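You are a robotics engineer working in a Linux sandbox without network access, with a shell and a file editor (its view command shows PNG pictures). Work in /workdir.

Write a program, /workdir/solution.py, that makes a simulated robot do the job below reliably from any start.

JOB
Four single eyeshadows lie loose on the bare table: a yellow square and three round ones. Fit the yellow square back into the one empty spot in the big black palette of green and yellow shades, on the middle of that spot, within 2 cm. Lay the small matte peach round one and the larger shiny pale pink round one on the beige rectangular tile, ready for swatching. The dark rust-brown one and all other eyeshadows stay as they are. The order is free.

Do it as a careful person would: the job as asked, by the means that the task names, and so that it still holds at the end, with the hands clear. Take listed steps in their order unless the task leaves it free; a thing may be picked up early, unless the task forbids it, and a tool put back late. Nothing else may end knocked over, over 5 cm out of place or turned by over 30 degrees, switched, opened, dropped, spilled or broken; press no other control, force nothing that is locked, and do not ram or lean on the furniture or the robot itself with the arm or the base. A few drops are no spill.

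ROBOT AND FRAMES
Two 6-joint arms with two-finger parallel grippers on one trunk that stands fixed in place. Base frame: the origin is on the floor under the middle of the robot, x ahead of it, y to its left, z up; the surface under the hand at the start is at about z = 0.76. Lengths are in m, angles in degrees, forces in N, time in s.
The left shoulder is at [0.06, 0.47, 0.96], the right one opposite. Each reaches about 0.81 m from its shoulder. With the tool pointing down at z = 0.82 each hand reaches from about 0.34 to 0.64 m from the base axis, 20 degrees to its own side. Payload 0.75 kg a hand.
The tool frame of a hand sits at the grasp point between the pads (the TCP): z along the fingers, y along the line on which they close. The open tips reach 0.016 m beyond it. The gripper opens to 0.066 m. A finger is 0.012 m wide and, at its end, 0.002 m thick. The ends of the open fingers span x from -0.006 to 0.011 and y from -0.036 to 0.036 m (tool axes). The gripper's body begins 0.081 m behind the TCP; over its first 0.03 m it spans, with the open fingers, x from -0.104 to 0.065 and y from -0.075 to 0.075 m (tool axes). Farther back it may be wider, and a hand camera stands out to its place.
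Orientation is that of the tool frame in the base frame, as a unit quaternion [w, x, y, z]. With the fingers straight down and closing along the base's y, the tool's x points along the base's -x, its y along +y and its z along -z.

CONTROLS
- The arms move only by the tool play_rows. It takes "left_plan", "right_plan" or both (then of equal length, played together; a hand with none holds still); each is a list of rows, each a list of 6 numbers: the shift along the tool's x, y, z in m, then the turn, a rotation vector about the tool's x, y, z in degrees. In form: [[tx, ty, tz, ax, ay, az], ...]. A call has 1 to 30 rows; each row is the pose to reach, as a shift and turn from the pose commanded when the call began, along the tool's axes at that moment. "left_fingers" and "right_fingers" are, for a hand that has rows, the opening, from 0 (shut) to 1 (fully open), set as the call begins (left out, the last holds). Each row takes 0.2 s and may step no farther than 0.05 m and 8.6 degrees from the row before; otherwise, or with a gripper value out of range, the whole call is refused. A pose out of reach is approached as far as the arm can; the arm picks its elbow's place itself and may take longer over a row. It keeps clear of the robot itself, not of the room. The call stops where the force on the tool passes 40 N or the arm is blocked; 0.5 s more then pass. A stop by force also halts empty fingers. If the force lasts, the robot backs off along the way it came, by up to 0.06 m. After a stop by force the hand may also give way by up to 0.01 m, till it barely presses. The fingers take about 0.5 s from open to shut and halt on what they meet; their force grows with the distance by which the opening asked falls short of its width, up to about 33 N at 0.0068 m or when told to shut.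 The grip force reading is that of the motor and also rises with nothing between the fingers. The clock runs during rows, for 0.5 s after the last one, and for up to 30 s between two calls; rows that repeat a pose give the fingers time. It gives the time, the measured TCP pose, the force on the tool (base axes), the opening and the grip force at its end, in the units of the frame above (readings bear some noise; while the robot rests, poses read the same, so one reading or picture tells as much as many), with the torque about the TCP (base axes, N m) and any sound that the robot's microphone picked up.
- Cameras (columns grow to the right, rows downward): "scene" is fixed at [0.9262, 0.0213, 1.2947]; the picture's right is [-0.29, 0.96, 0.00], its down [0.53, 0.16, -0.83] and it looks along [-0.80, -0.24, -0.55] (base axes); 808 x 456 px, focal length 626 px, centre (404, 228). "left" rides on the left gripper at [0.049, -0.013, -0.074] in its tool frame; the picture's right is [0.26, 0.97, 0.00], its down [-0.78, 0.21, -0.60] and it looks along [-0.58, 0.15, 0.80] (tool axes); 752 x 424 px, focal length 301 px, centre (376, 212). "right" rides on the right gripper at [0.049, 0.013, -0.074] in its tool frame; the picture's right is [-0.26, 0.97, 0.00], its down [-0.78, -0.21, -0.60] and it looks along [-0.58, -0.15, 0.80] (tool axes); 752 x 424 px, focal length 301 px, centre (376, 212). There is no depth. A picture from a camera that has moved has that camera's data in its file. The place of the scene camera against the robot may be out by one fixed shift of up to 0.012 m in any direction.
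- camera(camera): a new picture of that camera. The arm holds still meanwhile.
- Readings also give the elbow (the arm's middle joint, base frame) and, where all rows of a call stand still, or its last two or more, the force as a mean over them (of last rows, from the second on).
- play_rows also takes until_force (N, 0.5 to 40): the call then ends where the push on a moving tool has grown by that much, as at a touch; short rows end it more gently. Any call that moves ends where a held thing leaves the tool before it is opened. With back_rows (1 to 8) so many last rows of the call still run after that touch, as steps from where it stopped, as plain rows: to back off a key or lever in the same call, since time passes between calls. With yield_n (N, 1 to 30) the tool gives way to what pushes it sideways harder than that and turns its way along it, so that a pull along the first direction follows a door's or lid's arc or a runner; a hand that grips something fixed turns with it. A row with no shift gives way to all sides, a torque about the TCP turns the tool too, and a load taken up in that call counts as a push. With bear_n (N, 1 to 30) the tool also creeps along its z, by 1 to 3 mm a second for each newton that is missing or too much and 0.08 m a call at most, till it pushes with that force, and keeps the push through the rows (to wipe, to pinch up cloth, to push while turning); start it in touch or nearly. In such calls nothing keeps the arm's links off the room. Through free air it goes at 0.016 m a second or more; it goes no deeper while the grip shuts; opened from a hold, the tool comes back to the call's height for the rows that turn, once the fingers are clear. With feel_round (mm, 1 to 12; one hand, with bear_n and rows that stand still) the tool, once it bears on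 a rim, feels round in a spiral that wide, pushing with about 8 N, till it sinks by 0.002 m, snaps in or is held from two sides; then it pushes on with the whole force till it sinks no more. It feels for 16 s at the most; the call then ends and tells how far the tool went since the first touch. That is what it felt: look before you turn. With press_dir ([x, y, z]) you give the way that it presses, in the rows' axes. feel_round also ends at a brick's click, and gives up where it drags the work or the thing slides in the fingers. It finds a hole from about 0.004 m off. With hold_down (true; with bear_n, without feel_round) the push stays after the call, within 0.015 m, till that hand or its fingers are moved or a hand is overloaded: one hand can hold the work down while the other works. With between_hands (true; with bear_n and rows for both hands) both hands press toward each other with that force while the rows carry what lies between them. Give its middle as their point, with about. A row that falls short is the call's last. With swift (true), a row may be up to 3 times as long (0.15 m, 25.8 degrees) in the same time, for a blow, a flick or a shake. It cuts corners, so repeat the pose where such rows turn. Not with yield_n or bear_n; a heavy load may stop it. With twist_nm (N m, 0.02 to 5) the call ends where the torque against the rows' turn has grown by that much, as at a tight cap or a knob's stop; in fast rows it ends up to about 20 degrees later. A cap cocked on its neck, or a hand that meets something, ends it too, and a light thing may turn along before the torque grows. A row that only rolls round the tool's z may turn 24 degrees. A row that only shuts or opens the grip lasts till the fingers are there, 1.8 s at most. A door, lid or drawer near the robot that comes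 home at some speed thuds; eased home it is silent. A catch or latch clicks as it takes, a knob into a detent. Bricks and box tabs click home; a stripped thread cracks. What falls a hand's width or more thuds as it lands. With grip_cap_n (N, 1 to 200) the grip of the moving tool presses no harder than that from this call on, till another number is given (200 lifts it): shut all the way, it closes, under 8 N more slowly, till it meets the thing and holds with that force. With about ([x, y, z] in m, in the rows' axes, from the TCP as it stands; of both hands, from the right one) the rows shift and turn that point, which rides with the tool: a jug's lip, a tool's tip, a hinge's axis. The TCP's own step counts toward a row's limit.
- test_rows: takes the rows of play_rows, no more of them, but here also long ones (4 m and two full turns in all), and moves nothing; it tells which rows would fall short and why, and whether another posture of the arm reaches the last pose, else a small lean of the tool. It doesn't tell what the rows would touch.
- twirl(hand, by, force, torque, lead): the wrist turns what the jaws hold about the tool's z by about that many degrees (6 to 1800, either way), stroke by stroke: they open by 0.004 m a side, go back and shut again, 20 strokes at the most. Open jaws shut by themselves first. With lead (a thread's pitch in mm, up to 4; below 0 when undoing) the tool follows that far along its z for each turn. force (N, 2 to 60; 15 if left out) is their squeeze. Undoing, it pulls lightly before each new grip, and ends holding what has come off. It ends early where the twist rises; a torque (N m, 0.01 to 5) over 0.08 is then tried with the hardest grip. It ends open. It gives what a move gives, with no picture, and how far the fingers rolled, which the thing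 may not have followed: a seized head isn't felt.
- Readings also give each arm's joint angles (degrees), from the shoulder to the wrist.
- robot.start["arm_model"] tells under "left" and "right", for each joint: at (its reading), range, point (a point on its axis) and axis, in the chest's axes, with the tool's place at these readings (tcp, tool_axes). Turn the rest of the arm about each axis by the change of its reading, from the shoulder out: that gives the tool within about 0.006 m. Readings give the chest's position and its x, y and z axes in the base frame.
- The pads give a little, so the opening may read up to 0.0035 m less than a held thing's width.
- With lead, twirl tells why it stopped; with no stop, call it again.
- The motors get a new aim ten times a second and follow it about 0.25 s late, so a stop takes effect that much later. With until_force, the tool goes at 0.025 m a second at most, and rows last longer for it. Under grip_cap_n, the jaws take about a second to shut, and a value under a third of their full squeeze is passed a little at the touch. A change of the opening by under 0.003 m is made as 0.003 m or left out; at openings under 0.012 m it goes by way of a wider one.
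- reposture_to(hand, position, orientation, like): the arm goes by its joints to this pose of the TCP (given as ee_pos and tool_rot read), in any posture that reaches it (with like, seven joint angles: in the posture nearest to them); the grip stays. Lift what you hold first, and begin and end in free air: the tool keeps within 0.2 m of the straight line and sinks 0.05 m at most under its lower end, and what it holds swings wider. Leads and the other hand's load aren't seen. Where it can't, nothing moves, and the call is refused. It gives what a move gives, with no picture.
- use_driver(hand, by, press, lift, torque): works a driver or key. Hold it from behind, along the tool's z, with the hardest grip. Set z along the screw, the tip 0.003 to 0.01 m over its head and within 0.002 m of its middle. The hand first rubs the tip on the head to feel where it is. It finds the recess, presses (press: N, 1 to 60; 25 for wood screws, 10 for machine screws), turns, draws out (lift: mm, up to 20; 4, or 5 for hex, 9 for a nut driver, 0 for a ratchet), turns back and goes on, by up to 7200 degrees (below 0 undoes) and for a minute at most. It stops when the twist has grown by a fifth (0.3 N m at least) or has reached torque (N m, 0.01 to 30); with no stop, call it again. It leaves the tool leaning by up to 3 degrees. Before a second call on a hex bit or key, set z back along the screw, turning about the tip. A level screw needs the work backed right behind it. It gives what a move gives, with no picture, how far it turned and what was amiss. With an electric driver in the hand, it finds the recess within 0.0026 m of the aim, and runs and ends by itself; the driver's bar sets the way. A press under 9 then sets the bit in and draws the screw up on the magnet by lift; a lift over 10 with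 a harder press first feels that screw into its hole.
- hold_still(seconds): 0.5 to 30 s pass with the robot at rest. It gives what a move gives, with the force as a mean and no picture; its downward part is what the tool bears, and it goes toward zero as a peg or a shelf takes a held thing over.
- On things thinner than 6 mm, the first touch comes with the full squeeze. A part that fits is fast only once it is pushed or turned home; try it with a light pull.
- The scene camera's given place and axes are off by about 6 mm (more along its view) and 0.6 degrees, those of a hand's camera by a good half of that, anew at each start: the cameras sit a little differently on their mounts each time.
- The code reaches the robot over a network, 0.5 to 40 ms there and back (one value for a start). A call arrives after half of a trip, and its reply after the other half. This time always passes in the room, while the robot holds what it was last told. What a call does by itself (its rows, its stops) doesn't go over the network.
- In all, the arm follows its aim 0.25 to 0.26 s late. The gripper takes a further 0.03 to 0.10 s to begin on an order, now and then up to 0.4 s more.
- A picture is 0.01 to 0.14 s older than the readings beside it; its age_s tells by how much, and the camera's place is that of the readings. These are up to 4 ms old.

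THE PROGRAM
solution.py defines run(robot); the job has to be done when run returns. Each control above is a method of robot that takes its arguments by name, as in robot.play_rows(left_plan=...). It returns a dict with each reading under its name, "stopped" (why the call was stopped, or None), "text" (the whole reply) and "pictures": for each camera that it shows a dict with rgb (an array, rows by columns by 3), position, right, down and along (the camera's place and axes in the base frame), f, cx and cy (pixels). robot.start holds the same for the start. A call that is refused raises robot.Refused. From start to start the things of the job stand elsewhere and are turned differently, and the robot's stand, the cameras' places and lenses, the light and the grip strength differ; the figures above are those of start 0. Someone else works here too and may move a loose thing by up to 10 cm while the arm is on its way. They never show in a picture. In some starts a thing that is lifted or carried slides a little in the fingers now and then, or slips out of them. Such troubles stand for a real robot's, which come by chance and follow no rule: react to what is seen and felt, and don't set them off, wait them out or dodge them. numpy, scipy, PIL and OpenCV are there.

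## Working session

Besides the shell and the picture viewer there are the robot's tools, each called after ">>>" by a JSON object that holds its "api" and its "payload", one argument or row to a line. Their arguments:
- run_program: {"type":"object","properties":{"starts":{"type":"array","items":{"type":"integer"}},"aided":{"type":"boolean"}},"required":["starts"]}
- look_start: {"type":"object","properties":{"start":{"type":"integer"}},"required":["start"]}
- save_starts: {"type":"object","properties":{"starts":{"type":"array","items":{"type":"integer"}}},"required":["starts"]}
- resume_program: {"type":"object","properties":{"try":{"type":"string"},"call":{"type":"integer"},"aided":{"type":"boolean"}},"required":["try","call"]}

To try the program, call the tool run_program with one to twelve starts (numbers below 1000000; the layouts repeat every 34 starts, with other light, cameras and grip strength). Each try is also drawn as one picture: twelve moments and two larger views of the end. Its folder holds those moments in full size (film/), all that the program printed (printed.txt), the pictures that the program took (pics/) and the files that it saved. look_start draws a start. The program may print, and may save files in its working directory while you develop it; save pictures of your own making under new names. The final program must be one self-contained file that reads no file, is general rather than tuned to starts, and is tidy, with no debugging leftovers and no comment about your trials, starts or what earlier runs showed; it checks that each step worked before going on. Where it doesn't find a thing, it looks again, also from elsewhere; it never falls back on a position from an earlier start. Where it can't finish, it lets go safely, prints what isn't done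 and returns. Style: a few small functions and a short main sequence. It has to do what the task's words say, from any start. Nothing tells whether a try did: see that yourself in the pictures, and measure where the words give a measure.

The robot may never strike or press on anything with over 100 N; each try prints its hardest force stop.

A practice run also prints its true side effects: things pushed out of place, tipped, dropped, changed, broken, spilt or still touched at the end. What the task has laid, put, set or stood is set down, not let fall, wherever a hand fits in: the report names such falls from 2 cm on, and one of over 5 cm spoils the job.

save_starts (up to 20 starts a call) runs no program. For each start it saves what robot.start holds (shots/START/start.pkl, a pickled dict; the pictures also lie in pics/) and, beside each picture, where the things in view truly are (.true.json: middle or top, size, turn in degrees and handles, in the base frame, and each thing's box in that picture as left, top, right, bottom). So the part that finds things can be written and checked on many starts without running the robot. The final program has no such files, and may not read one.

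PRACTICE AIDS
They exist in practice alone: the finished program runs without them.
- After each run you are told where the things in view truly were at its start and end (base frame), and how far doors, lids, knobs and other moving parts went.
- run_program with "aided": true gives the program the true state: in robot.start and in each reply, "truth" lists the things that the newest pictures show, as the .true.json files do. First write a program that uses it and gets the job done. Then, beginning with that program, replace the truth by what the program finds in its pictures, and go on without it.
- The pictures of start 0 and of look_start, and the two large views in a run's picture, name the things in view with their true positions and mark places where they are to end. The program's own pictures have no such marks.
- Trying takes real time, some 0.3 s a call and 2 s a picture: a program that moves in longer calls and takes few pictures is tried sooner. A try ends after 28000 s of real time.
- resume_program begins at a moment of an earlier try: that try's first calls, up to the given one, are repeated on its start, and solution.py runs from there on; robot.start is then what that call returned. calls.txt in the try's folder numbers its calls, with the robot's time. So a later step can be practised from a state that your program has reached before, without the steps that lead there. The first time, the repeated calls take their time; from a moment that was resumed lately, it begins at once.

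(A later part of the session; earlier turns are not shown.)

View /workdir/tmp/final_ends.png

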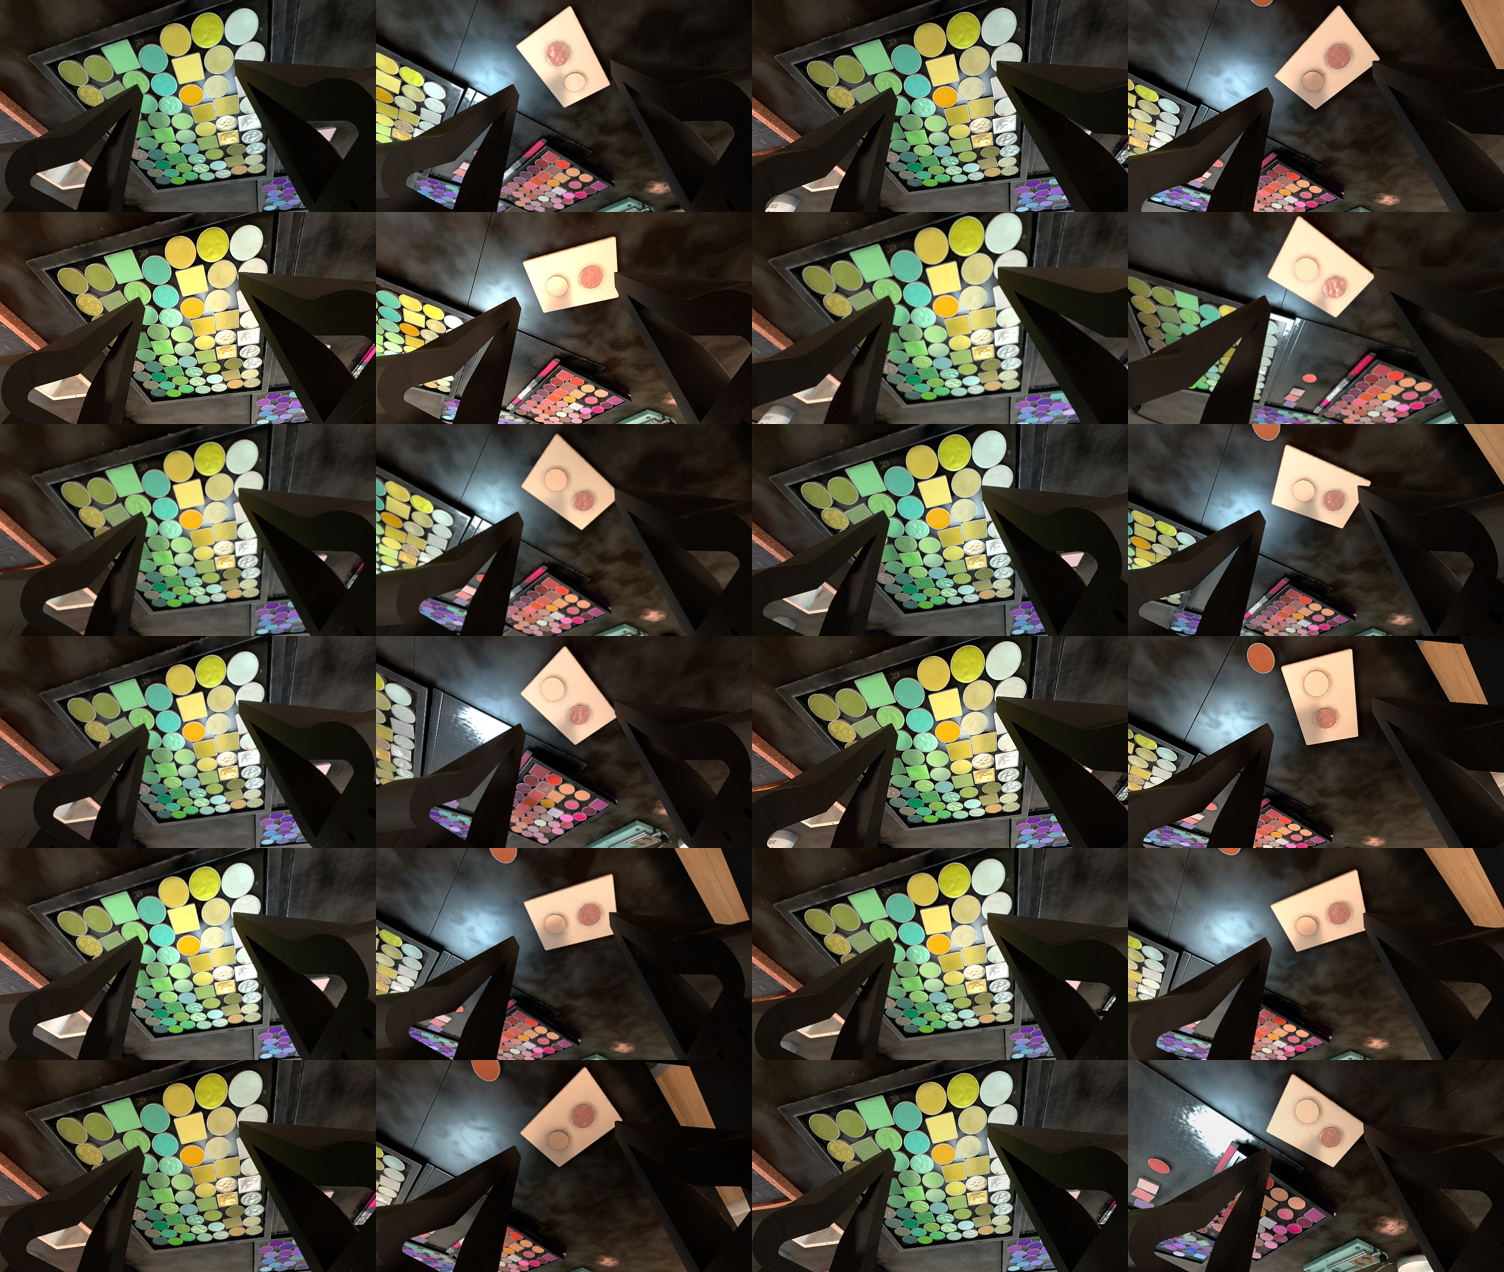

